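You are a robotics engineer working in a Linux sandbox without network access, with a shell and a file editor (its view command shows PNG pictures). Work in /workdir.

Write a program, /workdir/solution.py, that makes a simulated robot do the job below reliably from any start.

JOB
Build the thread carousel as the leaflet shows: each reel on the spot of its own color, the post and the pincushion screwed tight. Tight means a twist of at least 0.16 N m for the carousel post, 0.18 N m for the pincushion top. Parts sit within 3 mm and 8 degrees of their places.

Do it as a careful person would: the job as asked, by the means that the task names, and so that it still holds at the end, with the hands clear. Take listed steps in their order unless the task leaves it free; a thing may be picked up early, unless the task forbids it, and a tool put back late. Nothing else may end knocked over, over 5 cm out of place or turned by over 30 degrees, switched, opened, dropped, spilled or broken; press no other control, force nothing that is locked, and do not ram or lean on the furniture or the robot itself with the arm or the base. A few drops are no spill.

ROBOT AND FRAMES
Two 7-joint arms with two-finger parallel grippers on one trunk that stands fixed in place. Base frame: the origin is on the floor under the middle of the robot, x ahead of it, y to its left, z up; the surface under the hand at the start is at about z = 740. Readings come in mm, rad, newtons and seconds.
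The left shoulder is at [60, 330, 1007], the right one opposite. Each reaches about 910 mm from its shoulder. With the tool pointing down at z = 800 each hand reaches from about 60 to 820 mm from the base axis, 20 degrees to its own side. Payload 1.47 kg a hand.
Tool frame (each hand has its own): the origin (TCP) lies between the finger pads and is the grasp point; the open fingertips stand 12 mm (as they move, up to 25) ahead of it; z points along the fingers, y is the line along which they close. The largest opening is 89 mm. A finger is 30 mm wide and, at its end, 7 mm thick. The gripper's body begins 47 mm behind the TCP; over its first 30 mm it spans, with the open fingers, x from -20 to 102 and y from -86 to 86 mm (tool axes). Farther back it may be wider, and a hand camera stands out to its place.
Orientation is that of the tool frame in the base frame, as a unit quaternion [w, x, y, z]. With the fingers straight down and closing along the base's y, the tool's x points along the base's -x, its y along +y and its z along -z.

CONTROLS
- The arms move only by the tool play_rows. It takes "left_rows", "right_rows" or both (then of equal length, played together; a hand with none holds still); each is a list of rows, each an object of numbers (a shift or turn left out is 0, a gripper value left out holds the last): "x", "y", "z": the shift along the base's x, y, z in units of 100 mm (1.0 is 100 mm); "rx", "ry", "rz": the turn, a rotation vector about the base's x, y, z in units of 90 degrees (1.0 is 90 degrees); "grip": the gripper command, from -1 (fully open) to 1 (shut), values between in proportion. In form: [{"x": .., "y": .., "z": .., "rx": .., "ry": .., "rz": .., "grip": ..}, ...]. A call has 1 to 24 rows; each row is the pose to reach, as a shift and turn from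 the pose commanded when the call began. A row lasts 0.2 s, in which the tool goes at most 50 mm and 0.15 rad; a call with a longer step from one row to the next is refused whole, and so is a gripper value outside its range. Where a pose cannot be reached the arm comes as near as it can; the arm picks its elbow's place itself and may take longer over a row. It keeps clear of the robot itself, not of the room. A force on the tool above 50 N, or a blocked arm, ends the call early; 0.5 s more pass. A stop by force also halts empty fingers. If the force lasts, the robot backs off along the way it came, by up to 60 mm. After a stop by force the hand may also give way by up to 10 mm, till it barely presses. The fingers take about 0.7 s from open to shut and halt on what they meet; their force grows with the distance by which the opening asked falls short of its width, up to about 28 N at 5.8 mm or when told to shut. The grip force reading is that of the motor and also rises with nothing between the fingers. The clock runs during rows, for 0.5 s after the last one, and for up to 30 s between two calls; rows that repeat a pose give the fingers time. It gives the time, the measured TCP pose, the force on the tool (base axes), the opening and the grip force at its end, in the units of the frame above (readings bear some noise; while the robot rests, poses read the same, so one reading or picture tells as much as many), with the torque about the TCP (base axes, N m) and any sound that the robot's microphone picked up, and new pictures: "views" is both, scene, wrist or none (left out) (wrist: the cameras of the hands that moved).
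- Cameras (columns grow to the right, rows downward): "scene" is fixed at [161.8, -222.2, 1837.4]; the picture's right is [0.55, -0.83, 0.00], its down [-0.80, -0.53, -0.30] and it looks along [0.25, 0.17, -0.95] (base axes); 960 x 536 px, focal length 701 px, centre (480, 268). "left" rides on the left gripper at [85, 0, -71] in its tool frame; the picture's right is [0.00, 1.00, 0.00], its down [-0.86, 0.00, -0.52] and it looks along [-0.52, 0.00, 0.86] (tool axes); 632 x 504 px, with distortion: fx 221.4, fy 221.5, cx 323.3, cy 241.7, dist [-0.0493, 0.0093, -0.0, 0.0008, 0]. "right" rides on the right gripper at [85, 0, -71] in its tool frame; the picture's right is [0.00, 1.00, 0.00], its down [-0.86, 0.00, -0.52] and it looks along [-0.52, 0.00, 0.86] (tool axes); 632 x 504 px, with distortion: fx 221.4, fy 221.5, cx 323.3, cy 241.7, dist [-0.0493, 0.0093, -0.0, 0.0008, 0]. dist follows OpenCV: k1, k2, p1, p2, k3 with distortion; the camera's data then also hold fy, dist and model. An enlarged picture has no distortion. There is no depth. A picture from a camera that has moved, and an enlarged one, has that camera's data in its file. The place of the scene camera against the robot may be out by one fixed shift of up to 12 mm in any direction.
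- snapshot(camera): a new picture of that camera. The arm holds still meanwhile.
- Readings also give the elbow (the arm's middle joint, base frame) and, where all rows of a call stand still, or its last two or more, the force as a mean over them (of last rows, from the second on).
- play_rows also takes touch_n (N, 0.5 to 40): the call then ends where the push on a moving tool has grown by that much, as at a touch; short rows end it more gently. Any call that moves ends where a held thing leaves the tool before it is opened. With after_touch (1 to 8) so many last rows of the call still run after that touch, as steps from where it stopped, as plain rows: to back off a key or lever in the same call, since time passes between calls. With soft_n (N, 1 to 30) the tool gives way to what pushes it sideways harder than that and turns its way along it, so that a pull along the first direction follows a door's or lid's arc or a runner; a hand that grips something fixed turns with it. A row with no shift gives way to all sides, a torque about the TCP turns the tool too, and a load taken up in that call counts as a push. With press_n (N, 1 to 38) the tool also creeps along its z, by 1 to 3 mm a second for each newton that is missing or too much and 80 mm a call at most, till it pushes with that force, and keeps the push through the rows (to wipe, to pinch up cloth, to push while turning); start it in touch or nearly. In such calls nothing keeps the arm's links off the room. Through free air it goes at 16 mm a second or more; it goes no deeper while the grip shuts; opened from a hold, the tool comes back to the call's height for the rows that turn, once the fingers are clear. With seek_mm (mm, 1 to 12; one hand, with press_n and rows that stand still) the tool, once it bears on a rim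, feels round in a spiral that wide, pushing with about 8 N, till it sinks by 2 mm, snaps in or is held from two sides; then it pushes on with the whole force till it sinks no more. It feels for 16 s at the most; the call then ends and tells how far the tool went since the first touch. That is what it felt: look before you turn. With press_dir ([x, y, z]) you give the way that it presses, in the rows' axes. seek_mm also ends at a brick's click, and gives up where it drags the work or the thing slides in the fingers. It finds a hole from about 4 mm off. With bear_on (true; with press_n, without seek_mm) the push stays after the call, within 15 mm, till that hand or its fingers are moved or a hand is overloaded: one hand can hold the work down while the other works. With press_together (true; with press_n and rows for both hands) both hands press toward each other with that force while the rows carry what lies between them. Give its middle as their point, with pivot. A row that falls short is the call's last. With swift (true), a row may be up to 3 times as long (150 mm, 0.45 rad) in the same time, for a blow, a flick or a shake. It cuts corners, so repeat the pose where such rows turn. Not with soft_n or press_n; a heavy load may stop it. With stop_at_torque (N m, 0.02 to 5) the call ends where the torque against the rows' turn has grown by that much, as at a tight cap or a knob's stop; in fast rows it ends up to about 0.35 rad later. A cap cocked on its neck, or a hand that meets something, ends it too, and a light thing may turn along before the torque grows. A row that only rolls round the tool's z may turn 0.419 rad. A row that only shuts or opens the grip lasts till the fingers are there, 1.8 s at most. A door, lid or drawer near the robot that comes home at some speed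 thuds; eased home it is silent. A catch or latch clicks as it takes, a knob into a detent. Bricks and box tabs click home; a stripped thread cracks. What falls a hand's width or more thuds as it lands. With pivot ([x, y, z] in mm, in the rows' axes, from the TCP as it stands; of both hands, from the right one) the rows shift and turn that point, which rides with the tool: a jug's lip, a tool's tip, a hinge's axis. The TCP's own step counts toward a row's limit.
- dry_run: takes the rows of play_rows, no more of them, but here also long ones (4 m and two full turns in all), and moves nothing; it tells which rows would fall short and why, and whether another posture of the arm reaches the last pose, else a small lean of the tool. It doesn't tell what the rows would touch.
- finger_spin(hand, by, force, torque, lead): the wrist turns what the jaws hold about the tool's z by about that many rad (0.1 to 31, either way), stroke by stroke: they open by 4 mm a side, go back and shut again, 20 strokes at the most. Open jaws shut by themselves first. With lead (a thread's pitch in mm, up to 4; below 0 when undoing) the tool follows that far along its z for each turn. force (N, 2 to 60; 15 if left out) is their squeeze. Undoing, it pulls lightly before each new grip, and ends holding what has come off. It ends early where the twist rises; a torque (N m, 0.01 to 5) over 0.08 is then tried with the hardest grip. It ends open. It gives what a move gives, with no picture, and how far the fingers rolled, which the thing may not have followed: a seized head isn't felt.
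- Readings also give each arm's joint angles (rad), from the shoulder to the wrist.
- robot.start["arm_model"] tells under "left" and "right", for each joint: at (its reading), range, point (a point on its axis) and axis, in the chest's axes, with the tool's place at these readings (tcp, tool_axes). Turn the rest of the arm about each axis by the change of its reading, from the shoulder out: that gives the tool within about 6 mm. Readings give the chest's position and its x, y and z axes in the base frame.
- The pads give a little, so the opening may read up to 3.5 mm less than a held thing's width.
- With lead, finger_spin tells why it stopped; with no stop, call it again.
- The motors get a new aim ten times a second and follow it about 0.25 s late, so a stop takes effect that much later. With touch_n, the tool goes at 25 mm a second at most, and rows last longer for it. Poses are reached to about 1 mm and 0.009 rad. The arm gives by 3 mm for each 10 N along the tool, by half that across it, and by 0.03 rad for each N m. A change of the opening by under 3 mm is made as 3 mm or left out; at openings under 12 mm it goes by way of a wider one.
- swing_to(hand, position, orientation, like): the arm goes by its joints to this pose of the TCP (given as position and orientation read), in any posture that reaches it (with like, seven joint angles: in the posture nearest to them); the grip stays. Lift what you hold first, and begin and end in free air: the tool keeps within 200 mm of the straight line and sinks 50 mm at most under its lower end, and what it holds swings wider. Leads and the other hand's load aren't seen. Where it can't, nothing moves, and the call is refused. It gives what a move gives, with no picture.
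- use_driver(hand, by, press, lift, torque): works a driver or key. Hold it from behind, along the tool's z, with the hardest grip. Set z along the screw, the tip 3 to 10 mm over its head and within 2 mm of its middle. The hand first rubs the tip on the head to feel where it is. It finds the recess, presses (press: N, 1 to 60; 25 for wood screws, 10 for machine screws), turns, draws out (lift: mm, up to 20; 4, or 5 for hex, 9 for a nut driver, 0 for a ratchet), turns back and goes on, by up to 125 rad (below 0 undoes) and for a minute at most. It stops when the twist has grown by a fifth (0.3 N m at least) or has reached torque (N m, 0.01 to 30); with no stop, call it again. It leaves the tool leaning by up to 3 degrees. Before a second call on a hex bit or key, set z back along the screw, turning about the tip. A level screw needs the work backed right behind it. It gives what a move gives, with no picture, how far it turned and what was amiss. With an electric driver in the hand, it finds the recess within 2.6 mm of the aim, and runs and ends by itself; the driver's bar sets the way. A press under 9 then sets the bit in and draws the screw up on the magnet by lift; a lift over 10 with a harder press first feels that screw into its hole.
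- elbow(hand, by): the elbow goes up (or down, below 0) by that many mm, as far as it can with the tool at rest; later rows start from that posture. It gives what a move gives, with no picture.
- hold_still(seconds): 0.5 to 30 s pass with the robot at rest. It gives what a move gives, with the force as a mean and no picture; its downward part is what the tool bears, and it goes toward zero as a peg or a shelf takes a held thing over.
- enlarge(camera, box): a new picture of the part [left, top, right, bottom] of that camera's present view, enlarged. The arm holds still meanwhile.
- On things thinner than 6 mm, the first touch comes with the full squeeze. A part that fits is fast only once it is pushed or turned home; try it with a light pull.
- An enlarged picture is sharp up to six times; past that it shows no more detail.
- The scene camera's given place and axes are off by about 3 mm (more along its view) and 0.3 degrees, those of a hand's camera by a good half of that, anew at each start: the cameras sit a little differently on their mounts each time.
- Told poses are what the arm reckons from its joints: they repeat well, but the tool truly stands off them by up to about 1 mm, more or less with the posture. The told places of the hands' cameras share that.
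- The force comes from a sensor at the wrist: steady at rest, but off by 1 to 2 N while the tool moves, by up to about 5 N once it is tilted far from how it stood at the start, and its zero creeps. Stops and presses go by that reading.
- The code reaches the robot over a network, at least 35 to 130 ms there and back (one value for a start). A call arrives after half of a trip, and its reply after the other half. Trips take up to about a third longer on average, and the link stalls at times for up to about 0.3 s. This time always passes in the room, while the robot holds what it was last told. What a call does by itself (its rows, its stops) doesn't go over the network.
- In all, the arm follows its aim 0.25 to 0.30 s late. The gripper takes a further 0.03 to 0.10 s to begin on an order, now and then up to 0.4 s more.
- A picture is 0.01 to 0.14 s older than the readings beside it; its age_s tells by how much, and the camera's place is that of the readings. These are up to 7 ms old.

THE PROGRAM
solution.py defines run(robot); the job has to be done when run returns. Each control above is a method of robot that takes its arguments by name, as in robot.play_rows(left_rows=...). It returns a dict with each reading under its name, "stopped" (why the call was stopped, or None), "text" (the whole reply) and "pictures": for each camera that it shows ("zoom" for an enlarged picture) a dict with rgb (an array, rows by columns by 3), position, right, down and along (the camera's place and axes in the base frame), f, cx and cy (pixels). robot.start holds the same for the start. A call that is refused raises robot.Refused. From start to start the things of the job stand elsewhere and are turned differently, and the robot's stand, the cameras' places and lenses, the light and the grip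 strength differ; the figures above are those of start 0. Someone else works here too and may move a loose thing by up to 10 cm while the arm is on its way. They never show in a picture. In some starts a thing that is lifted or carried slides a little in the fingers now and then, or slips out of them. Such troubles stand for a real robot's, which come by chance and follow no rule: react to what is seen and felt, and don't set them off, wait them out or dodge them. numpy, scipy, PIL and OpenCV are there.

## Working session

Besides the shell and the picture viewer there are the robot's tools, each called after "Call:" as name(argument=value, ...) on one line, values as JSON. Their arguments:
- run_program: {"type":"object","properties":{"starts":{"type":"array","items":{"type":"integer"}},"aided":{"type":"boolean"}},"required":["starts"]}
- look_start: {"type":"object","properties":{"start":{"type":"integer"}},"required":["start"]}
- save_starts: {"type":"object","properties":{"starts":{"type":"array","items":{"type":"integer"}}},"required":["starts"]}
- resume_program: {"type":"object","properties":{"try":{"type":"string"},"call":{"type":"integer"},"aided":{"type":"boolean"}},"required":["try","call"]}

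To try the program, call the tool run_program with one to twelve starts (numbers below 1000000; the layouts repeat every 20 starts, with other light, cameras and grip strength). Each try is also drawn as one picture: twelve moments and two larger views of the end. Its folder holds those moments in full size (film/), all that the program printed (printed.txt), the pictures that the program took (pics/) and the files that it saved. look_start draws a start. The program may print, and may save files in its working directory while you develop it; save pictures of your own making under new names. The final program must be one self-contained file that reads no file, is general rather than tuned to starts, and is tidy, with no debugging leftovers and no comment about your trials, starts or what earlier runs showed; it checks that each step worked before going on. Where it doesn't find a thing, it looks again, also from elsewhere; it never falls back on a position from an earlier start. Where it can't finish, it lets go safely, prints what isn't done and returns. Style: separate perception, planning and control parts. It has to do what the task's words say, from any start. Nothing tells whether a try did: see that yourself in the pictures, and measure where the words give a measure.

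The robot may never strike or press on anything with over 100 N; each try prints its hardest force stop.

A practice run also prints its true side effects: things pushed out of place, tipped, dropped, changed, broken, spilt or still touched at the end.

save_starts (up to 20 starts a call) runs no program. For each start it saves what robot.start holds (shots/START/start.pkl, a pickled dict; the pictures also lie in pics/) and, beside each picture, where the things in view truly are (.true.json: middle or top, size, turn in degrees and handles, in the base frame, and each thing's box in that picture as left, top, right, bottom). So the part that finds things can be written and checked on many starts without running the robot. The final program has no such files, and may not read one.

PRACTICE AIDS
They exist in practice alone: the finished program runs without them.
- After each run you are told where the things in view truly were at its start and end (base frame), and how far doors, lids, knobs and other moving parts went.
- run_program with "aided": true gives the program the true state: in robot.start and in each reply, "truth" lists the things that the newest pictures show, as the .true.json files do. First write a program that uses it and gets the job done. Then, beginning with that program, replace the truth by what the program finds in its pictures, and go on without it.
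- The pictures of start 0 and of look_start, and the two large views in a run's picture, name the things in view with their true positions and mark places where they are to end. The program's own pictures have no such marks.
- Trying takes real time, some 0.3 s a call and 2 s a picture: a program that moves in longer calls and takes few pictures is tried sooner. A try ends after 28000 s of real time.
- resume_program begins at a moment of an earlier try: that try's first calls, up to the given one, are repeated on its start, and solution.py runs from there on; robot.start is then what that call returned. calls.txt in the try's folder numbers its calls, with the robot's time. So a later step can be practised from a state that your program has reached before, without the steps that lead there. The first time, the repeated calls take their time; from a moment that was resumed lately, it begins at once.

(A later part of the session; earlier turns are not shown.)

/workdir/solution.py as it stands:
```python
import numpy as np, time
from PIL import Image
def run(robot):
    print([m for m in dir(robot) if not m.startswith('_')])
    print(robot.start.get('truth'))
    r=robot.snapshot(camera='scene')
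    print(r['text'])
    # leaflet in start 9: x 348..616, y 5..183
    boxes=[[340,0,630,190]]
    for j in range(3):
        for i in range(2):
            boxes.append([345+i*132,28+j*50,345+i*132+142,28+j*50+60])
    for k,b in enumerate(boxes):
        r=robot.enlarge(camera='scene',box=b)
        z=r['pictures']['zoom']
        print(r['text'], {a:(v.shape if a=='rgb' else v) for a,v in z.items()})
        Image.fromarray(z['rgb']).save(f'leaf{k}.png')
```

Call:
run_program(starts=[9], aided=true)

```text
start 9: the program ran to its end; ended at 2 s after 8 calls; force stops 0; side effects: none; picture: runs/002_start9/film.png
truly, at the start (base frame, mm): quilting thread reel middle [244.0, 459.0, 763.0], turned -96.0 degrees; quilting thread reel middle [336.0, 198.0, 763.0], turned 147.0 degrees; quilting thread reel middle [546.0, 317.0, 763.0], turned 67.0 degrees; quilting thread reel middle [319.0, 348.0, 763.0], turned -143.0 degrees; quilting thread reel middle [404.0, 225.0, 763.0], turned 85.0 degrees; quilting thread reel middle [591.0, 116.0, 763.0], turned 163.0 degrees; quilting thread reel middle [441.0, 337.0, 763.0], turned -38.0 degrees; quilting thread reel middle [383.0, 301.0, 763.0], turned 64.0 degrees; upper tier middle [438.0, -144.0, 751.0], turned 8.0 degrees; brass thimble middle [310.0, -152.0, 751.0], turned 51.0 degrees; wound bobbin middle [547.0, -137.0, 746.0], turned -25.0 degrees; wound bobbin middle [312.0, -220.0, 746.0], turned -101.0 degrees; brass thimble middle [257.0, -90.0, 751.0], turned -103.0 degrees; wound bobbin middle [422.0, -304.0, 746.0], turned -51.0 degrees; wound bobbin middle [491.0, -334.0, 746.0], turned -71.0 degrees; ribbon roll middle [662.0, -257.0, 750.0], turned -112.0 degrees
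truly, at the end (base frame, mm): quilting thread reel middle [244.0, 459.0, 763.0], turned -96.0 degrees; quilting thread reel middle [336.0, 198.0, 763.0], turned 147.0 degrees; quilting thread reel middle [546.0, 317.0, 763.0], turned 67.0 degrees; quilting thread reel middle [319.0, 348.0, 763.0], turned -143.0 degrees; quilting thread reel middle [404.0, 225.0, 763.0], turned 85.0 degrees; quilting thread reel middle [591.0, 116.0, 763.0], turned 163.0 degrees; quilting thread reel middle [441.0, 337.0, 763.0], turned -38.0 degrees; quilting thread reel middle [383.0, 301.0, 763.0], turned 64.0 degrees; upper tier middle [438.0, -144.0, 751.0], turned 8.0 degrees; brass thimble middle [310.0, -152.0, 751.0], turned 51.0 degrees; wound bobbin middle [547.0, -137.0, 746.0], turned -25.0 degrees; wound bobbin middle [312.0, -220.0, 746.0], turned -101.0 degrees; brass thimble middle [257.0, -90.0, 751.0], turned -103.0 degrees; wound bobbin middle [422.0, -304.0, 746.0], turned -51.0 degrees; wound bobbin middle [491.0, -334.0, 746.0], turned -71.0 degrees; ribbon roll middle [662.0, -257.0, 750.0], turned -112.0 degrees
, 'size': [21.0, 20.0, 12.0], 'yaw': -51.0, 'tilt': 0, 'foot_top_z': [740.0, 752.0]}, {'name': 'wound bobbin', 'centre': [491.0, -334.0, 746.0], 'size': [21.0, 20.0, 12.0], 'yaw': -71.0, 'tilt': 0, 'foot_top_z': [740.0, 752.0]}, {'name': 'ribbon roll', 'centre': [662.0, -257.0, 750.0], 'size': [52.0, 49.0, 20.0], 'yaw': -112.0, 'tilt': 0, 'foot_top_z': [740.0, 760.0]}]
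taken
2.82 times; it has an f, cx and cy of its own {'position': array([ -50.1,   81.6, 1853.7]), 'right': array([-0.0455, -0.999 ,  0.    ]), 'down': array([-0.8964,  0.0408, -0.4414]), 'along': array([ 0.4409, -0.0201, -0.8973]), 'f': 2077.2, 'cx': 465.9, 'cy': 756.0, 'age_s': 0.085, 'rgb': (536, 960, 3)}
6.76 times; it has an f, cx and cy of its own {'position': array([ -50.1,   81.6, 1853.7]), 'right': array([-0.0455, -0.999 ,  0.    ]), 'down': array([-0.8964,  0.0408, -0.4414]), 'along': array([ 0.4409, -0.0201, -0.8973]), 'f': 4978.0, 'cx': 912.7, 'cy': 1687.7, 'age_s': 0.083, 'rgb': (536, 960, 3)}
6.76 times; it has an f, cx and cy of its own {'position': array([ -50.1,   81.6, 1853.7]), 'right': array([-0.0455, -0.999 ,  0.    ]), 'down': array([-0.8964,  0.0408, -0.4414]), 'along': array([ 0.4409, -0.0201, -0.8973]), 'f': 4978.0, 'cx': 20.3, 'cy': 1687.7, 'age_s': 0.1, 'rgb': (536, 960, 3)}
6.76 times; it has an f, cx and cy of its own {'position': array([ -50.1,   81.6, 1853.7]), 'right': array([-0.0455, -0.999 ,  0.    ]), 'down': array([-0.8964,  0.0408, -0.4414]), 'along': array([ 0.4409, -0.0201, -0.8973]), 'f': 4978.0, 'cx': 912.7, 'cy': 1349.7, 'age_s': 0.114, 'rgb': (536, 960, 3)}
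6.76 times; it has an f, cx and cy of its own {'position': array([ -50.1,   81.6, 1853.7]), 'right': array([-0.0455, -0.999 ,  0.    ]), 'down': array([-0.8964,  0.0408, -0.4414]), 'along': array([ 0.4409, -0.0201, -0.8973]), 'f': 4978.0, 'cx': 20.3, 'cy': 1349.7, 'age_s': 0.085, 'rgb': (536, 960, 3)}
6.76 times; it has an f, cx and cy of its own {'position': array([ -50.1,   81.6, 1853.7]), 'right': array([-0.0455, -0.999 ,  0.    ]), 'down': array([-0.8964,  0.0408, -0.4414]), 'along': array([ 0.4409, -0.0201, -0.8973]), 'f': 4978.0, 'cx': 912.7, 'cy': 1011.7, 'age_s': 0.112, 'rgb': (536, 960, 3)}
6.76 times; it has an f, cx and cy of its own {'position': array([ -50.1,   81.6, 1853.7]), 'right': array([-0.0455, -0.999 ,  0.    ]), 'down': array([-0.8964,  0.0408, -0.4414]), 'along': array([ 0.4409, -0.0201, -0.8973]), 'f': 4978.0, 'cx': 20.3, 'cy': 1011.7, 'age_s': 0.093, 'rgb': (536, 960, 3)}
```

```bash
cd /workdir; ls -R runs/002_start9 | head -50; head -c 600 runs/002_start9/printed.txt; cat runs/002_start9/calls.txt; cd runs/002_start9; python3 -c "
from PIL import Image
im=Image.new('RGB',(1920,1608))
for k in range(6):
    im.paste(Image.open(f'leaf{k+1}.png'),((k%2)*960,(k//2)*536))
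im.save('/workdir/tmp/leaf.png')
"
```

```text
runs/002_start9:
calls.txt
film
film.png
leaf0.png
leaf1.png
leaf2.png
leaf3.png
leaf4.png
leaf5.png
leaf6.png
pics
printed.txt
solution.py

runs/002_start9/film:
00_0s.png
01_0s.png
02_0s.png
03_0s.png
04_0s.png
05_0s.png
06_0s.png
07_0s.png
08_0s.png
09_2s.png
10_2s.png
11_2s.png

runs/002_start9/pics:
000_left.json
000_left.png
000_right.json
000_right.png
000_scene.json
000_scene.png
001_scene.json
001_scene.png
002_zoom.json
002_zoom.png
003_zoom.json
003_zoom.png
004_zoom.json
004_zoom.png
005_zoom.json
005_zoom.png
006_zoom.json
006_zoom.png
007_zoom.json
007_zoom.png
['Refused', 'start']
[{'name': 'quilting thread reel', 'centre': [244.0, 459.0, 763.0], 'size': [32.0, 30.0, 46.0], 'yaw': -96.0, 'tilt': 0, 'foot_top_z': [740.0, 786.0]}, {'name': 'quilting thread reel', 'centre': [336.0, 198.0, 763.0], 'size': [32.0, 30.0, 46.0], 'yaw': 147.0, 'tilt': 0, 'foot_top_z': [740.0, 786.0]}, {'name': 'quilting thread reel', 'centre': [546.0, 317.0, 763.0], 'size': [32.0, 30.0, 46.0], 'yaw': 67.0, 'tilt': 0, 'foot_top_z': [740.0, 786.0]}, {'name': 'quilting thread reel', 'centre': [319.0, 348.0, 763.0], 'size': [32.0, 30.0, 46.0], 'yaw': -143.0, 'tilt': 0, 'foot_top1 0.1 s snapshot
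2 0.2 s enlarge
3 0.5 s enlarge
4 0.8 s enlarge
5 1.2 s enlarge
6 1.6 s enlarge
7 2.0 s enlarge
8 2.3 s enlarge
```

View /workdir/tmp/leaf.png

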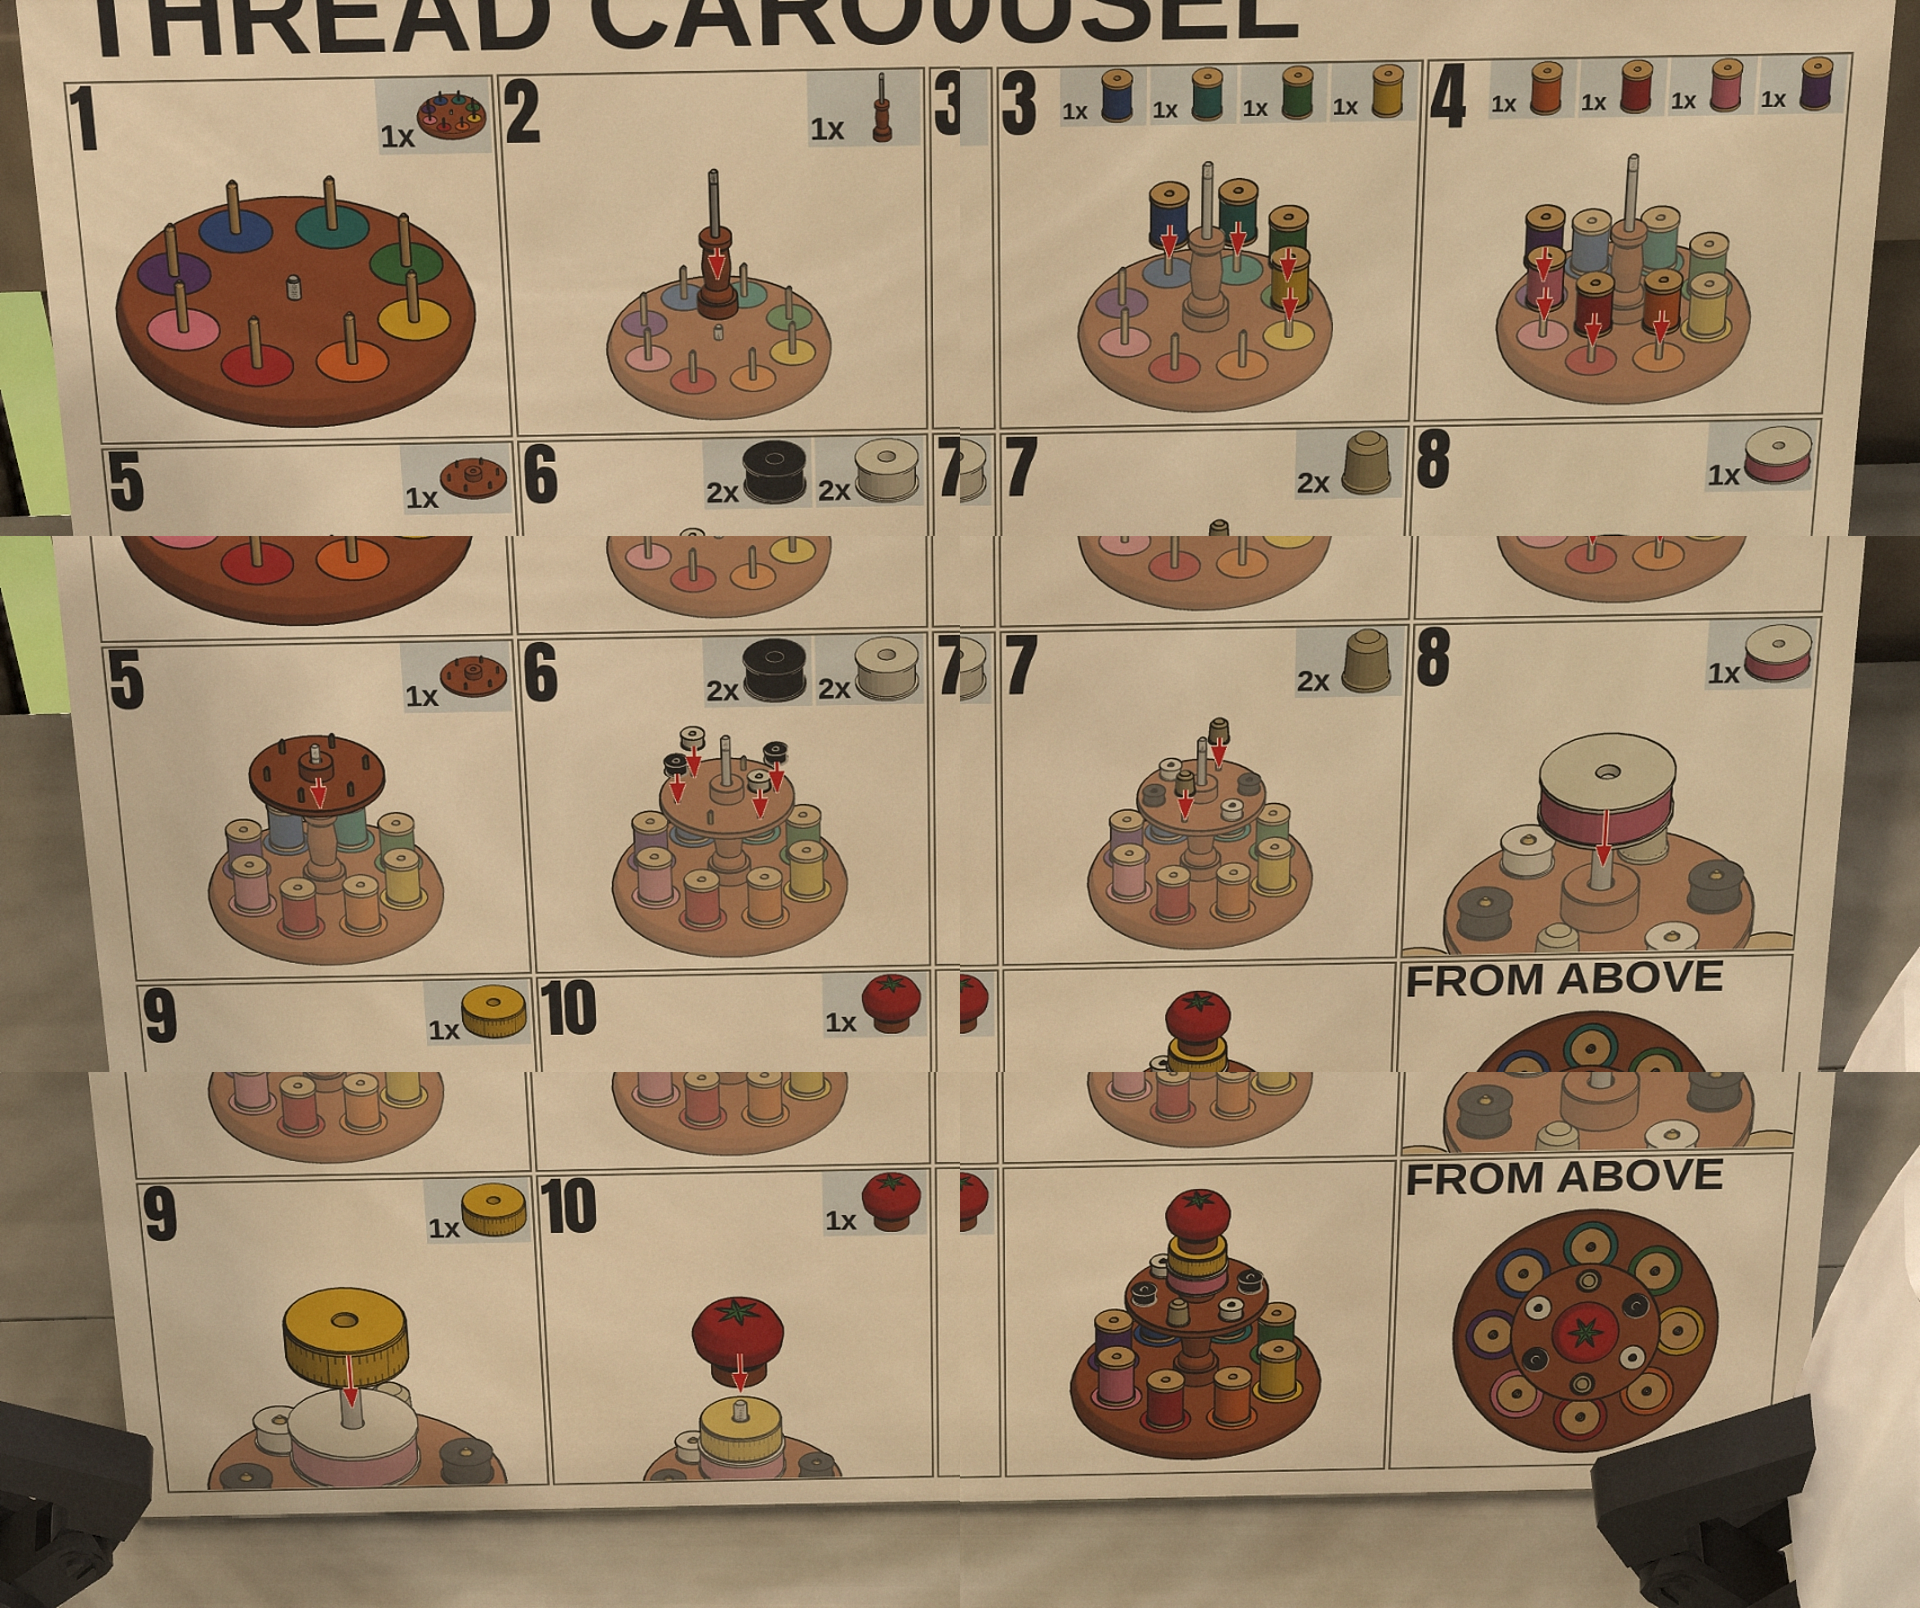

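```bash
cd /workdir; mkdir -p dev; cat > dev/probe_lib.py <<'EOF'
import numpy as np, time, pickle, cv2
from scipy.spatial.transform import Rotation as Rot
from PIL import Image
DOWN=np.diag([-1.,1,-1])
def Rz(a): return Rot.from_euler('z',a,degrees=True).as_matrix()
def Ry(a): return Rot.from_euler('y',a,degrees=True).as_matrix()
def Rx(a): return Rot.from_euler('x',a,degrees=True).as_matrix()
def q2R(q): return Rot.from_quat([q[1],q[2],q[3],q[0]]).as_matrix()
def R2q(R):
    q=Rot.from_matrix(R).as_quat(); return [float(q[3]),float(q[0]),float(q[1]),float(q[2])]
class Bot:
    def __init__(s,robot):
        s.r=robot; s.last=dict(robot.start); s.n=0
    def upd(s,r):
        s.last.update(r); return r
    def pose(s,h): return np.array(s.last[h+'_position']),q2R(s.last[h+'_orientation'])
    def rows(s,h,p,R,step=40,astep=0.14,grip=None):
        p0,R0=s.pose(h); d=np.array(p)-p0; rv=Rot.from_matrix(R@R0.T).as_rotvec()
        n=int(max(1,np.ceil(np.linalg.norm(d)/step),np.ceil(np.linalg.norm(rv)/astep)))
        out=[]
        for k in range(1,n+1):
            t=k/n; row=dict(zip(('x','y','z','rx','ry','rz'),map(float,[*(d*t/100),*(rv*t/(np.pi/2))])))
            if grip is not None: row['grip']=grip
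            out.append(row)
        return out
    def move(s,h,p,R=None,step=40,astep=0.14,grip=None,hold=0,**kw):
        if R is None: R=s.pose(h)[1]
        while True:
            rows=s.rows(h,p,R,step,astep,grip)
            rows+= [rows[-1]]*hold
            r=s.upd(s.r.play_rows(**{h+'_rows':rows[:24]},**kw))
            if r['stopped']: print('STOP',r['stopped']); return r
            if len(rows)-hold<=24: return r
    def grip(s,h,g,n=1):
        return s.upd(s.r.play_rows(**{h+'_rows':[{'grip':g}]*n}))
    def save(s,name,pic,h=None):
        d=dict(pic)
        if h: d['tcp'],d['R']=s.pose(h); d['gap']=s.last[h+'_finger_gap']; d['q']=s.last[h+'_joint angles']
        d['truth']=s.last.get('truth')
        Image.fromarray(d.pop('rgb')).save(name+'.png'); pickle.dump(d,open(name+'.pkl','wb'))
    def snap(s,h,name):
        r=s.upd(s.r.snapshot(camera=h)); s.save(name,r['pictures'][h],h if h!='scene' else None); return r['pictures'][h]
    def zoom_at(s,h,P,half,name):
        if h=='scene':
            c=s.r.start['pictures']['scene']
            v=np.array([c['right'],c['down'],c['along']])@(np.array(P)-c['position'])
            u=v[:2]/v[2]*c['f']+[c['cx'],c['cy']]; w=half/v[2]*c['f']; asp=536/960
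        else:
            p,R=s.pose(h); loc=R.T@(np.array(P)-p)-[85,0,-71]
            v=np.array([[0,1,0],[-.855,0,-.519],[-.519,0,.855]])@loc
            x=v[:2]/v[2]; r2=x@x; x=x*(1-.0493*r2+.0093*r2*r2)
            u=x*221.4+[323.3,241.7]; w=half/v[2]*221.4; asp=504/632
        box=[float(u[0]-w),float(u[1]-w*asp),float(u[0]+w),float(u[1]+w*asp)]
        r=s.upd(s.r.enlarge(camera=h,box=box)); s.save(name,r['pictures']['zoom'],h if h!='scene' else None)
        return r
    def aim(s,h,P,yaw,dist,pitch=0):
        R=Rz(yaw)@Ry(-pitch)@DOWN
        cam=np.array(P)-dist*(R@[-.519,0,.855])
        return cam-R@[85,0,-71],R
EOF
cat > dev/geo.py <<'EOF'
import numpy as np, pickle, json, cv2
def axes(c): return np.array([c['right'],c['down'],c['along']])
def ray(c,u,v):
    if 'dist' in c and c['dist'] is not None:
        K=np.array([[c['f'],0,c['cx']],[0,c.get('fy',c['f']),c['cy']],[0,0,1]])
        x=cv2.undistortPoints(np.array([[[u,v]]],float),K,np.array(c['dist'],float))[0,0]
    else: x=[(u-c['cx'])/c['f'],(v-c['cy'])/c['f']]
    return axes(c).T@np.array([x[0],x[1],1])
def onz(c,u,v,z):
    d=ray(c,u,v); p=np.array(c['position']); return p+d*(z-p[2])/d[2]
EOF
python3 -c "
import sys; sys.path.insert(0,'dev')
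from geo import *
s=pickle.load(open('shots/0/start.pkl','rb'))['pictures']
print('base',onz(s['scene'],483,283,762))
print('post',onz(s['right'],262,204,746),onz(s['right'],242,282,755))
print('tape',onz(s['right'],180,222,756))
print('pin',onz(s['left'],455,208,770))
"
```

```text
base [426.90501687 -52.41117715 762.        ]
post [ 502.61109626 -383.03243844  746.        ] [ 660.30514218 -443.36480522  755.        ]
tape [ 529.22092243 -522.54853617  756.        ]
pin [453.12239115 349.66271538 770.        ]
```

```bash
cd /workdir; cat > dev/p1.py <<'EOF'
def run(robot):
    b=Bot(robot); t0=time.time()
    def look(h,name,P,yaw,dist,half,pitch=0):
        p,R=b.aim(h,P,yaw,dist,pitch)
        cur=b.pose(h)[0]
        if cur[2]<950: b.move(h,[cur[0],cur[1],960])
        r=b.move(h,[p[0],p[1],max(p[2],960)],R)
        r=b.move(h,p,R,hold=1)
        pp,RR=b.pose(h)
        print(name,'want',p.round(1),'err',(pp-p).round(1),np.degrees(Rot.from_matrix(RR@R.T).as_rotvec()).round(2),r[h+'_joint angles'],r['time_s'],round(time.time()-t0,1))
        b.snap(h,name+'_w'); b.zoom_at(h,P,half,name)
        print([(t['name'],t['centre'],t['size']) for t in b.last['truth'] if t['name'] not in('quilting thread reel','wound bobbin','brass thimble')])
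        return r
    r=look('right','post_a',[580,-413,755],-110,200,95); print(r['text'])
    look('right','post_b',[580,-413,755],-20,220,95)
    look('right','post_c',[580,-413,755],-200,220,95)
    look('right','tape_a',[529,-522,750],-120,160,40)
    look('right','ribbon_a',[414,-524,750],-120,160,40)
    look('right','tier_a',[458,-273,750],-120,170,75)
    look('right','tier_b',[458,-273,750],-30,170,75)
    look('right','bob_a',[360,-287,746],-30,160,20)
    look('right','bob_b',[279,-245,746],-90,160,20)
    b.move('right',[400,-400,1000])
    look('left','base_a',[427,-52,762],0,230,120)
    look('left','base_b',[427,-52,762],90,230,120)
    look('left','thimble_a',[511,134,751],90,190,22)
    look('left','reel_a',[419,112,763],90,180,40)
    look('left','pin_a',[453,350,763],90,180,45)
    look('left','pin_b',[453,350,763],180,180,45,pitch=25)
EOF
cat dev/probe_lib.py dev/p1.py > solution.py
```

```text
(no output)
```

Call:
run_program(starts=[0], aided=true)

```text
start 0: the program ran to its end; ended at 83 s after 74 calls; force stops 0; side effects: none; picture: runs/003_start0/film.png
truly, at the start (base frame, mm): quilting thread reel middle [309.0, 149.0, 763.0], turned 75.0 degrees; quilting thread reel middle [318.0, 232.0, 763.0], turned -160.0 degrees; quilting thread reel middle [597.0, -3.0, 763.0], turned -96.0 degrees; quilting thread reel middle [490.0, 245.0, 763.0], turned -105.0 degrees; quilting thread reel middle [595.0, 115.0, 763.0], turned 108.0 degrees; quilting thread reel middle [419.0, 112.0, 763.0], turned 150.0 degrees; quilting thread reel middle [255.0, 326.0, 763.0], turned 91.0 degrees; quilting thread reel middle [392.0, 205.0, 763.0], turned -23.0 degrees; upper tier middle [458.0, -273.0, 751.0], turned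 -88.0 degrees; brass thimble middle [321.0, 86.0, 751.0], turned -130.0 degrees; wound bobbin middle [275.0, -348.0, 746.0], turned 22.0 degrees; wound bobbin middle [360.0, -287.0, 746.0], turned -101.0 degrees; brass thimble middle [511.0, 134.0, 751.0], turned 144.0 degrees; wound bobbin middle [279.0, -245.0, 746.0], turned 97.0 degrees; wound bobbin middle [586.0, -244.0, 746.0], turned -73.0 degrees; ribbon roll middle [414.0, -524.0, 750.0], turned 158.0 degrees
truly, at the end (base frame, mm): quilting thread reel middle [309.0, 149.0, 763.0], turned 75.0 degrees; quilting thread reel middle [318.0, 232.0, 763.0], turned -160.0 degrees; quilting thread reel middle [597.0, -3.0, 763.0], turned -96.0 degrees; quilting thread reel middle [490.0, 245.0, 763.0], turned -105.0 degrees; quilting thread reel middle [595.0, 115.0, 763.0], turned 108.0 degrees; quilting thread reel middle [419.0, 112.0, 763.0], turned 150.0 degrees; quilting thread reel middle [255.0, 326.0, 763.0], turned 91.0 degrees; quilting thread reel middle [392.0, 205.0, 763.0], turned -23.0 degrees; upper tier middle [458.0, -273.0, 751.0], turned -88.0 degrees; brass thimble middle [321.0, 86.0, 751.0], turned -130.0 degrees; wound bobbin middle [275.0, -348.0, 746.0], turned 22.0 degrees; wound bobbin middle [360.0, -287.0, 746.0], turned -101.0 degrees; brass thimble middle [511.0, 134.0, 751.0], turned 144.0 degrees; wound bobbin middle [279.0, -245.0, 746.0], turned 97.0 degrees; wound bobbin middle [586.0, -244.0, 746.0], turned -73.0 degrees; ribbon roll middle [414.0, -524.0, 750.0], turned 158.0 degrees
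51.0], [120.0, 118.0, 22.0]), ('ribbon roll', [414.0, -524.0, 750.0], [52.0, 49.0, 20.0])]
bob_a want [ 361.7 -288.   811.8] err [-0.1 -0.2  0.3] [-0.13  0.39  0.09] [0.796, -0.318, -0.721, 2.801, -0.365, 0.623, -2.217] 46.1 48.2
[('upper tier', [458.0, -273.0, 751.0], [120.0, 118.0, 22.0]), ('ribbon roll', [414.0, -524.0, 750.0], [52.0, 49.0, 20.0])]
bob_b want [ 279.  -247.   811.8] err [ 0.  -0.   0.1] [-0.    0.16  0.32] [0.503, -0.567, -0.19, 3.044, -0.164, 0.665, -1.105] 51.9 54.0
[('upper tier', [458.0, -273.0, 751.0], [120.0, 118.0, 22.0]), ('ribbon roll', [414.0, -524.0, 750.0], [52.0, 49.0, 20.0])]
base_a want [392.6 -52.  887.6] err [ 0.2  0.5 -0. ] [0. 0. 0.] [0.824, 0.208, 0.031, 2.021, -0.009, 0.913, -2.281] 57.2 59.3
[('upper tier', [458.0, -273.0, 751.0], [120.0, 118.0, 22.0]), ('ribbon roll', [414.0, -524.0, 750.0], [52.0, 49.0, 20.0]), ('rolled tape measure', [528.0, -522.0, 750.0], [48.0, 48.0, 20.0])]
base_b want [427.  -86.4 887.6] err [0.  0.9 0.2] [-0.16  0.   -0.16] [0.937, 0.358, -0.101, 1.812, 0.044, 0.972, -0.757] 62.8 65.4
[('upper tier', [458.0, -273.0, 751.0], [120.0, 118.0, 22.0]), ('ribbon roll', [414.0, -524.0, 750.0], [52.0, 49.0, 20.0])]
thimble_a want [511.  120.4 842.4] err [ 0.6  0.7 -0.2] [-0.   -0.16  0.  ] [0.702, 0.265, -0.278, 2.105, 0.101, 0.782, -1.21] 67.4 70.4
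[('upper tier', [458.0, -273.0, 751.0], [120.0, 118.0, 22.0]), ('ribbon roll', [414.0, -524.0, 750.0], [52.0, 49.0, 20.0]), ('rolled tape measure', [528.0, -522.0, 750.0], [48.0, 48.0, 20.0])]
reel_a want [419.  103.6 845.9] err [ 0.2  0.4 -0.1] [ 0.16 -0.    0.08] [0.742, 0.038, -0.18, 2.379, 0.009, 0.726, -1.012] 71.8 75.3
[('upper tier', [458.0, -273.0, 751.0], [120.0, 118.0, 22.0]), ('ribbon roll', [414.0, -524.0, 750.0], [52.0, 49.0, 20.0]), ('rolled tape measure', [528.0, -522.0, 750.0], [48.0, 48.0, 20.0])]
pin_a want [453.  341.6 845.9] err [ 0.2 -0.1  0.1] [0.   0.32 0.16] [0.552, -0.065, -0.583, 2.487, -0.054, 0.716, -1.559] 76.9 80.5
[('upper tier', [458.0, -273.0, 751.0], [120.0, 118.0, 22.0]), ('ribbon roll', [414.0, -524.0, 750.0], [52.0, 49.0, 20.0]), ('rolled tape measure', [528.0, -522.0, 750.0], [48.0, 48.0, 20.0])]
pin_b want [495.7 350.  834.6] err [-0.7 -0.6 -0.3] [-0.05  0.07 -0.22] [0.445, 0.456, -0.541, 1.885, 0.19, 1.309, -0.195] 83.1 86.7
[('upper tier', [458.0, -273.0, 751.0], [120.0, 118.0, 22.0]), ('ribbon roll', [414.0, -524.0, 750.0], [52.0, 49.0, 20.0]), ('rolled tape measure', [528.0, -522.0, 750.0], [48.0, 48.0, 20.0])]
```

```bash
cd /workdir; cat > dev/mont.py <<'EOF'
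import sys
from PIL import Image, ImageDraw
import os
out=sys.argv[1]; cols=int(sys.argv[2]); w=int(sys.argv[3]); fs=sys.argv[4:]
ims=[Image.open(f).convert('RGB') for f in fs]
h=max(int(i.height*w/i.width) for i in ims)
M=Image.new('RGB',(w*cols,h*((len(ims)+cols-1)//cols)))
for k,(f,i) in enumerate(zip(fs,ims)):
    i=i.resize((w,int(i.height*w/i.width)),Image.LANCZOS)
    ImageDraw.Draw(i).text((3,3),os.path.basename(f)[:-4],fill=(0,0,255))
    M.paste(i,((k%cols)*w,(k//cols)*h))
M.save(out)
EOF
cd runs/003_start0; grep -v '^\[' printed.txt | head -30; python3 -c "
from PIL import Image; print(Image.open('post_a.png').size)"; python3 ../../dev/mont.py ../../tmp/m.png 3 632 post_a.png post_b.png post_c.png tape_a.png ribbon_a.png tier_a.png tier_b.png bob_a.png bob_b.png; python3 ../../dev/mont.py ../../tmp/m2.png 3 632 base_a.png base_b.png thimble_a.png reel_a.png pin_a.png pin_b.png
```

```text
post_a want [ 586.4 -395.3  855. ] err [-1.   0.4 -0.5] [ 0.07 -0.09 -0.2 ] [0.782, 0.574, -1.03, 1.927, 0.597, 0.983, -1.745] 4.8 3.9
time_s: 4.8
left_position: [379.0, 100.2, 1086.1]
left_orientation: [0.0, 0.0, 1.0, 0.0]
left_ft_force: [-0.2, 0.2, -0.1]
left_torque: [-0.03, -0.02, 0.0]
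left_finger_gap: 88.8
left_grasp_force: 0.0
left_joint angles: [0.752, -0.29, -0.108, 1.997, -0.031, 1.435, -2.487]
left_elbow: [38.9, 357.2, 1302.9]
right_position: [585.4, -394.9, 854.5]
right_orientation: [0.0, 0.82, 0.572, 0.001]
right_ft_force: [0.0, 0.2, -0.1]
right_torque: [-0.04, 0.01, -0.01]
right_finger_gap: 88.8
right_grasp_force: 0.0
right_joint angles: [0.782, 0.574, -1.03, 1.927, 0.597, 0.983, -1.745]
right_elbow: [221.2, -234.1, 1238.1]
right joints allow a turn about the tool's z of: [5.061, -1.571]
chest position: [-0.0, -0.1, 1006.9]
chest axes: [[1.0, 0.0, 0.0], [0.0, 1.0, 0.0], [0.0, 0.0, 1.0]]
post_b want [ 552.6 -403.   872.1] err [ 0.   0.  -0.2] [-0.23  0.04 -0.04] [0.421, 0.248, -0.593, 2.07, 0.176, 0.873, -3.063] 10.8 10.7
post_c want [ 607.4 -423.   872.1] err [-0.4  0.2 -0.5] [0.02 0.11 0.08] [0.579, 0.552, -0.88, 1.805, 0.492, 1.023, -0.147] 19.2 19.4
tape_a want [ 528.  -523.7  815.8] err [ 0.8 -0.7 -0.4] [-0.1  -0.06 -0.25] [0.291, 0.438, -0.721, 2.066, 0.407, 0.778, -1.719] 25.0 25.7
ribbon_a want [ 413.  -525.7  815.8] err [ 0.2 -0.6  0.5] [-0.06  0.1  -0.25] [0.464, 0.086, -0.965, 2.473, 0.119, 0.625, -1.637] 29.7 30.8
tier_a want [ 459.6 -270.2  824.4] err [ 0.7 -1.6 -0.6] [0.1  0.06 0.26] [0.62, 0.033, -0.475, 2.47, 0.03, 0.642, -0.93] 35.1 36.5
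tier_b want [ 455.2 -271.4  824.4] err [-0.7 -0.9 -0.6] [ 0.17  0.19 -0.38] [0.876, 0.019, -0.73, 2.489, 0.026, 0.641, -2.487] 41.5 42.9
bob_a want [ 361.7 -288.   811.8] err [-0.1 -0.2  0.3] [-0.13  0.39  0.09] [0.796, -0.318, -0.721, 2.801, -0.365, 0.623, -2.217] 46.1 48.2
bob_b want [ 279.  -247.   811.8] err [ 0.  -0.   0.1] [-0.    0.16  0.32] [0.503, -0.567, -0.19, 3.044, -0.164, 0.665, -1.105] 51.9 54.0
base_a want [392.6 -52.  887.6] err [ 0.2  0.5 -0. ] [0. 0. 0.] [0.824, 0.208, 0.031, 2.021, -0.009, 0.913, -2.281] 57.2 59.3
(632, 504)
```

View /workdir/tmp/m.png

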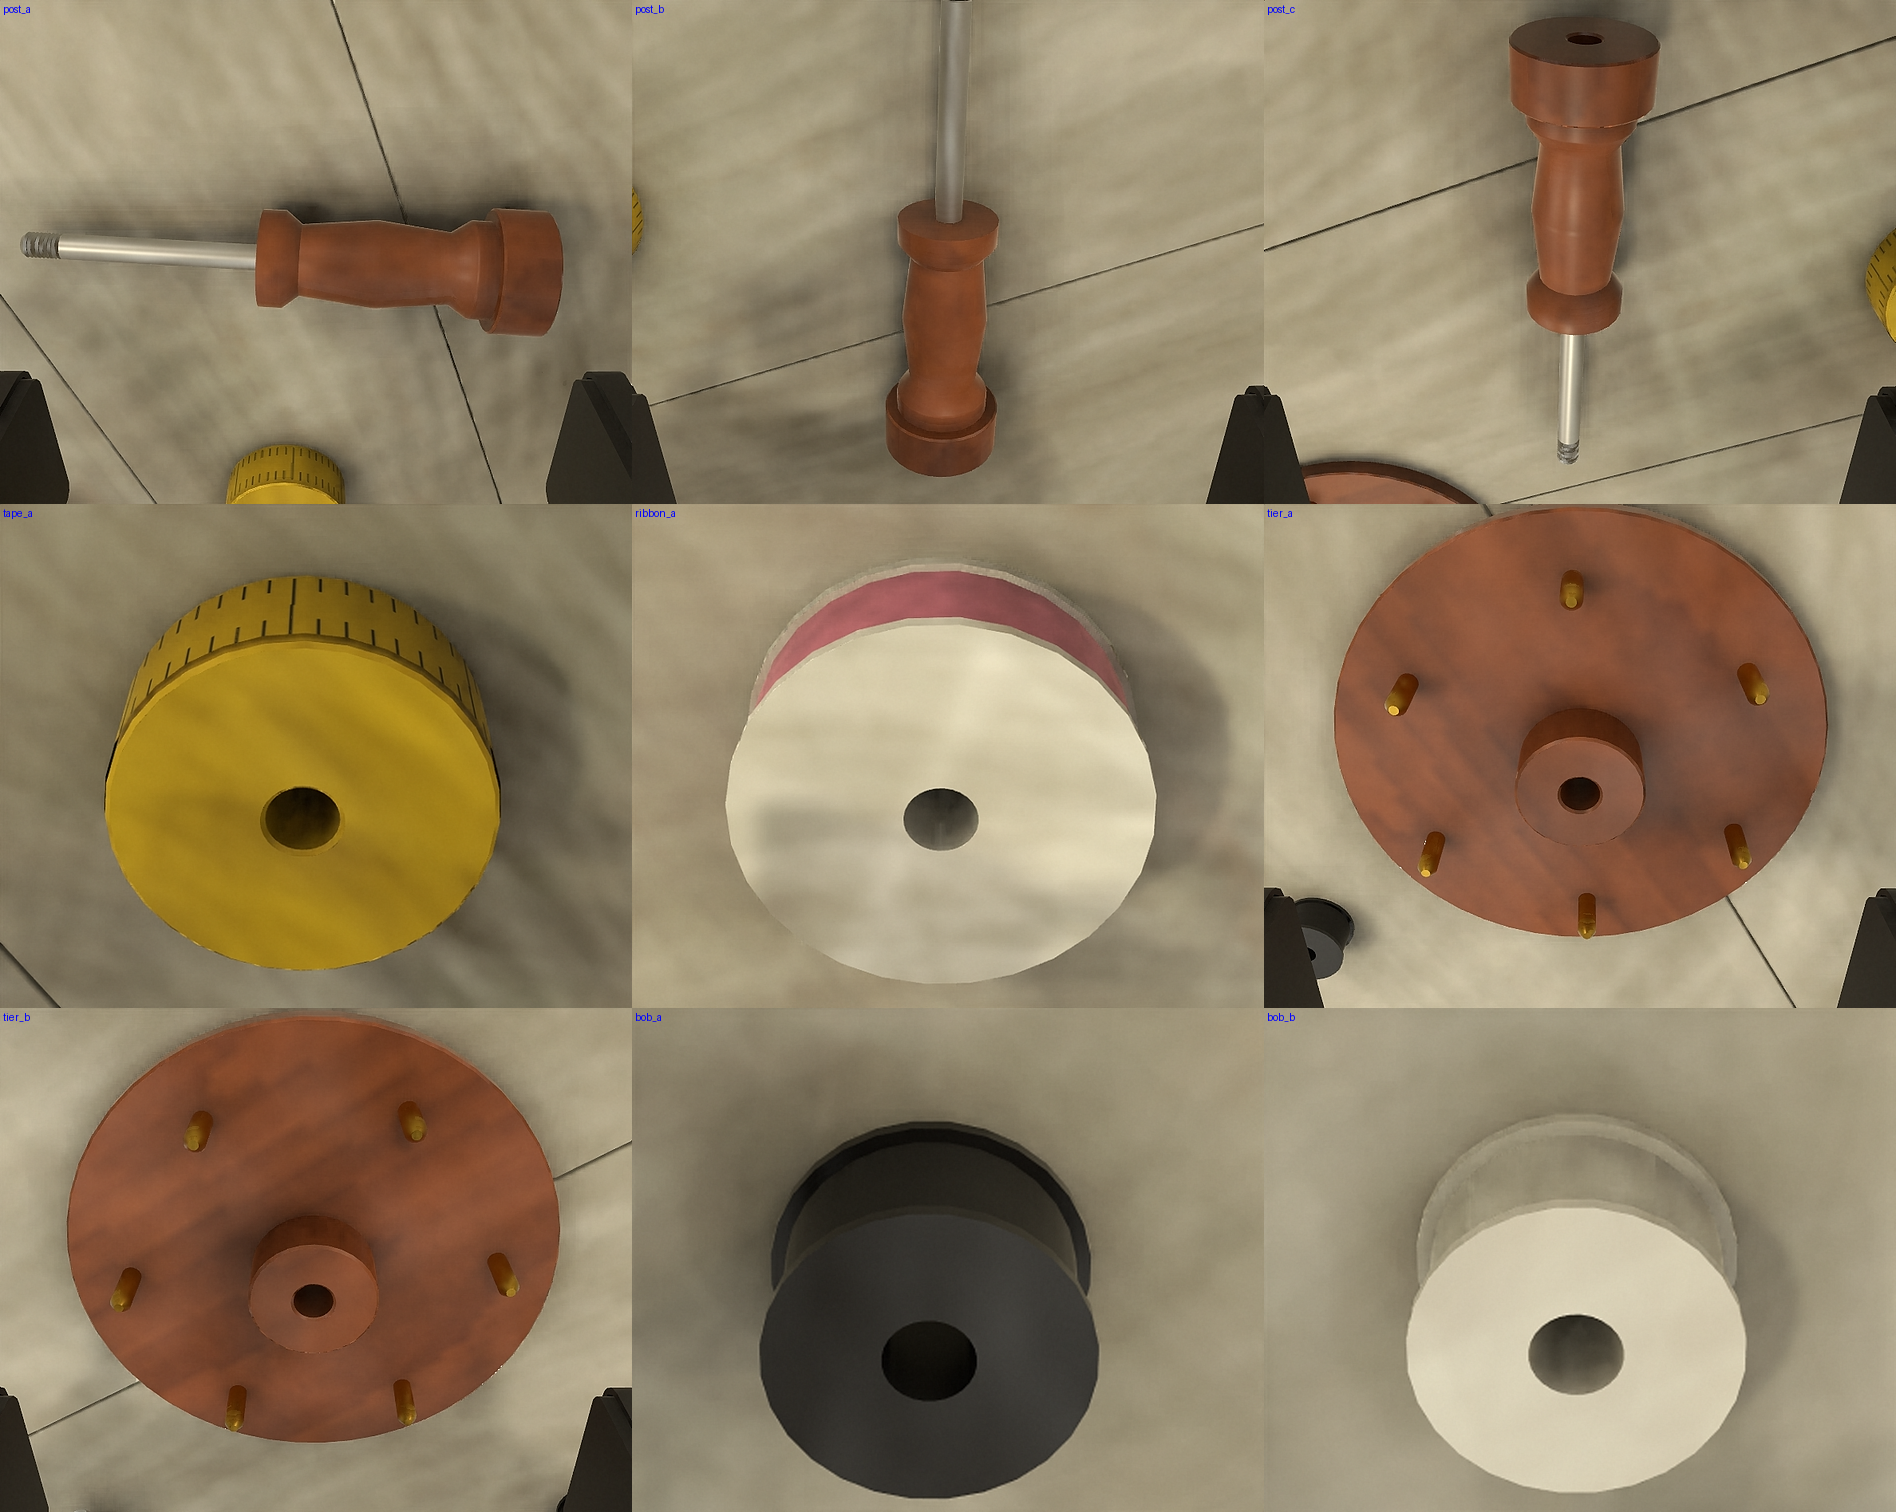

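View /workdir/tmp/m2.png

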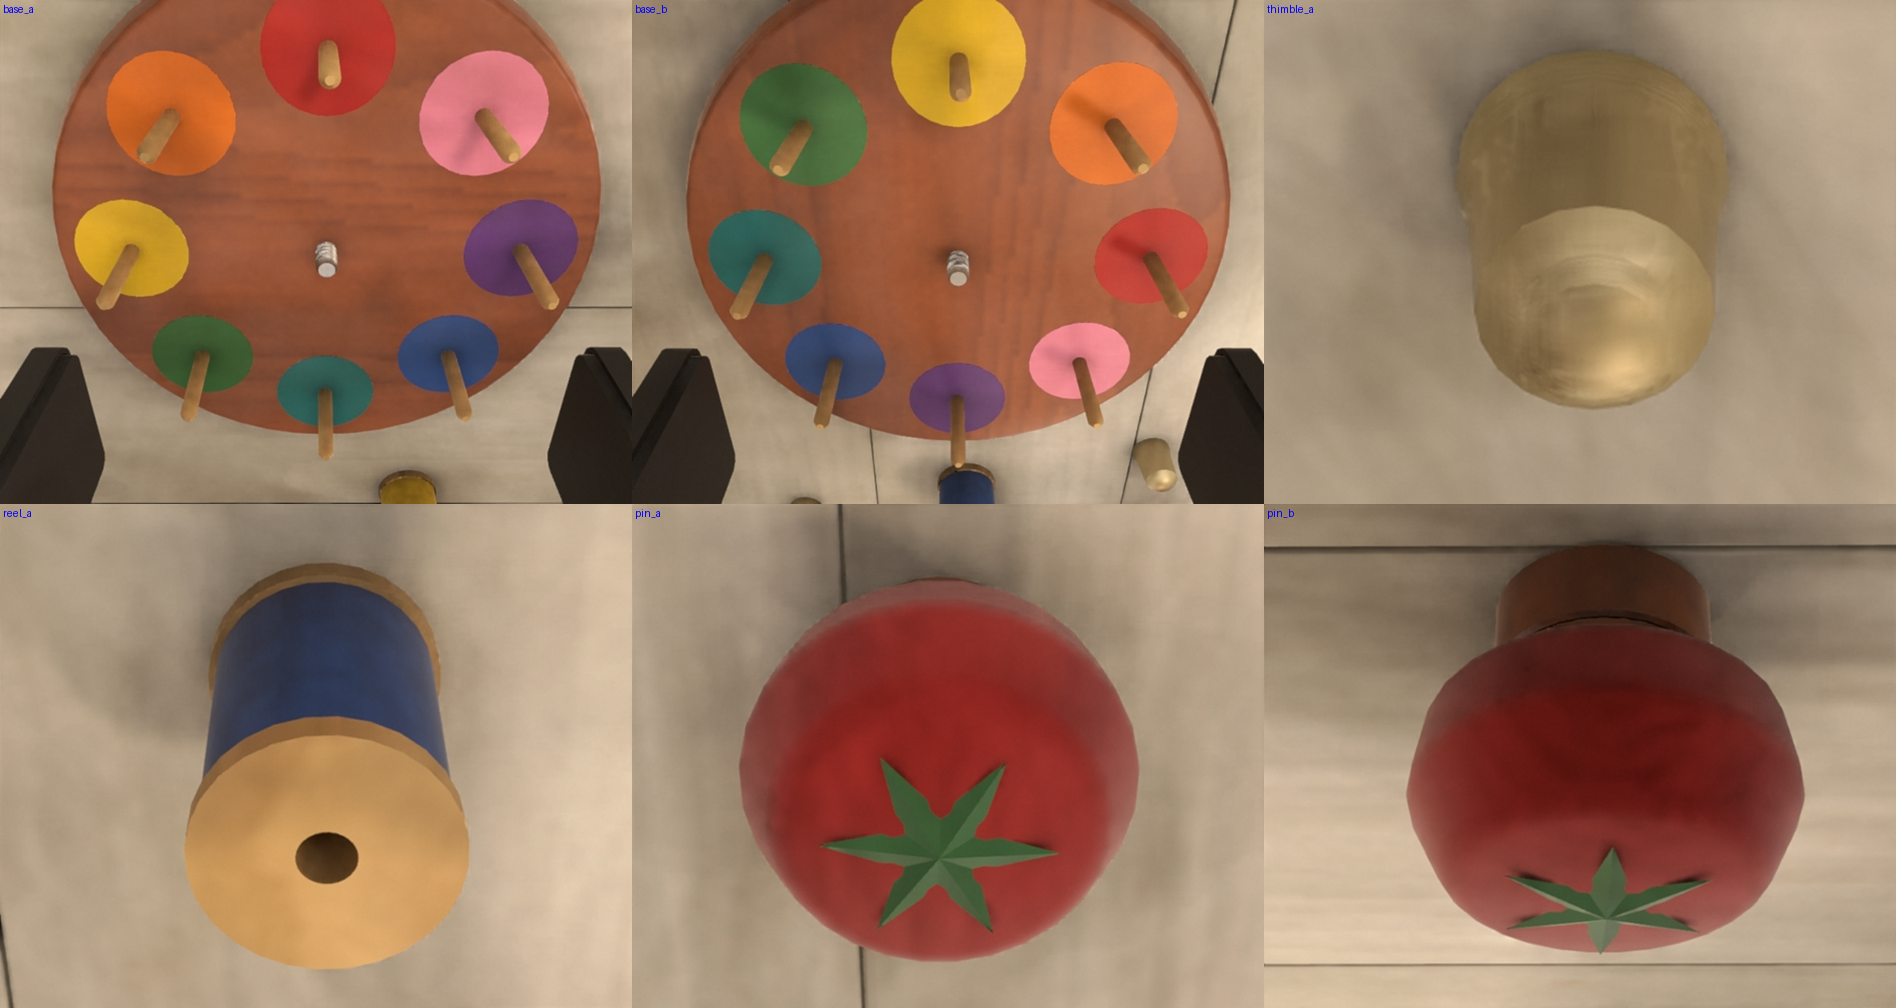

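```bash
cd /workdir; python3 - <<'EOF'
from PIL import Image
M=Image.new('RGB',(5*400,4*300))
for i in range(20):
    im=Image.open(f'shots/{i}/pics/000_{"right" if i%4 else "left"}.png').crop((66,0,566,375)).resize((400,300),Image.LANCZOS)
    M.paste(im,((i%5)*400,(i//5)*300))
M.save('tmp/m.png')
EOF
cat > dev/p2.py <<'EOF'
def run(robot):
    b=Bot(robot)
    def go(h,p,R,safe=960):
        cur=b.pose(h)[0]
        if cur[2]<safe-10: b.move(h,[cur[0],cur[1],safe])
        b.move(h,[p[0],p[1],max(p[2],safe)],R)
        return b.move(h,p,R,hold=1)
    def look(h,name,P,yaw,dist,half,pitch=0):
        p,R=b.aim(h,P,yaw,dist,pitch)
        go(h,p,R)
        b.zoom_at(h,P,half,name)
    B=np.array([427,-52,762.])
    b.move('right',[350,-480,1000],Rz(-60)@DOWN)
    k=0
    for yaw,z,pitch in [(0,930,0),(60,930,0),(120,930,0),(180,930,0),(240,930,0),(180,870,0),(120,870,0),(120,900,25),(60,900,-20)]:
        R=Rz(yaw)@Ry(-pitch)@DOWN
        p=B-R[:,2]*(z-762)
        b.move('left',p,R,hold=1); b.zoom_at('left',B+Rz(yaw)@[-15,0,0],150,f'calL{k}'); 
        if k in (0,5): b.snap('left',f'calLw{k}')
        k+=1
    go('left',[400,200,960],Rz(90)@DOWN)
    look('left','pin_c',[453,350,763],180,190,45,pitch=42)
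    look('left','pin_d',[453,350,763],150,190,45,pitch=15)
    look('left','reel_c',[490,245,763],200,190,40,pitch=35)
    look('left','thim_c',[511,134,751],200,190,22,pitch=30)
    go('left',[350,480,1000],Rz(60)@DOWN)
    k=0
    for yaw,z,pitch in [(0,930,0),(-60,930,0),(-120,930,0),(-180,930,0),(-240,930,0),(-180,870,0),(-120,870,0),(-120,900,25),(-60,900,-20)]:
        R=Rz(yaw)@Ry(-pitch)@DOWN
        p=B-R[:,2]*(z-762)
        b.move('right',p,R,hold=1); b.zoom_at('right',B+Rz(yaw)@[-15,0,0],150,f'calR{k}'); k+=1
    go('right',[420,-250,960],Rz(-120)@DOWN)
    look('right','tier_c',[458,-273,750],-180,200,75,pitch=35)
    look('right','tier_d',[458,-273,750],-90,200,75,pitch=35)
    look('right','base_c',B,-270,250,60,pitch=35)
    look('right','tape_c',[529,-522,750],-120,180,40,pitch=35)
    look('right','ribbon_c',[414,-524,750],-150,180,40,pitch=35)
    # the left gripper seen by the right camera
    go('right',[420,-250,1000],Rz(-90)@DOWN)
    b.move('right',[420,-330,1000],Rz(-180)@DOWN); b.move('right',[420,-330,1000],Rz(-270)@DOWN)
    b.move('left',[420,100,930],Rz(90)@DOWN)
    p,R=b.aim('right',[420,100,990],-270,350,pitch=55)
    b.move('right',p,R,hold=1)
    for g in (-1,0,0.35):
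        r=b.grip('left',g); print(g,r['left_finger_gap'],r['left_position'],r['time_s'])
        b.zoom_at('right',[420,100,990],130,f'grip{g}')
    pickle.dump(b.pose('left'),open('lpose0.pkl','wb'))
    b.move('left',[420,100,930],Rz(180)@DOWN)
    b.zoom_at('right',[440,100,1020],190,f'gripside')
    pickle.dump(b.pose('left'),open('lpose1.pkl','wb'))
    for g in (0.6,1,-0.5,0.1,0.2,0.5):
        r=b.grip('left',g); print(g,r['left_finger_gap'],r['left_grasp_force'],r['time_s'])
EOF
cat dev/probe_lib.py dev/p2.py > solution.py
```

```text
(no output)
```

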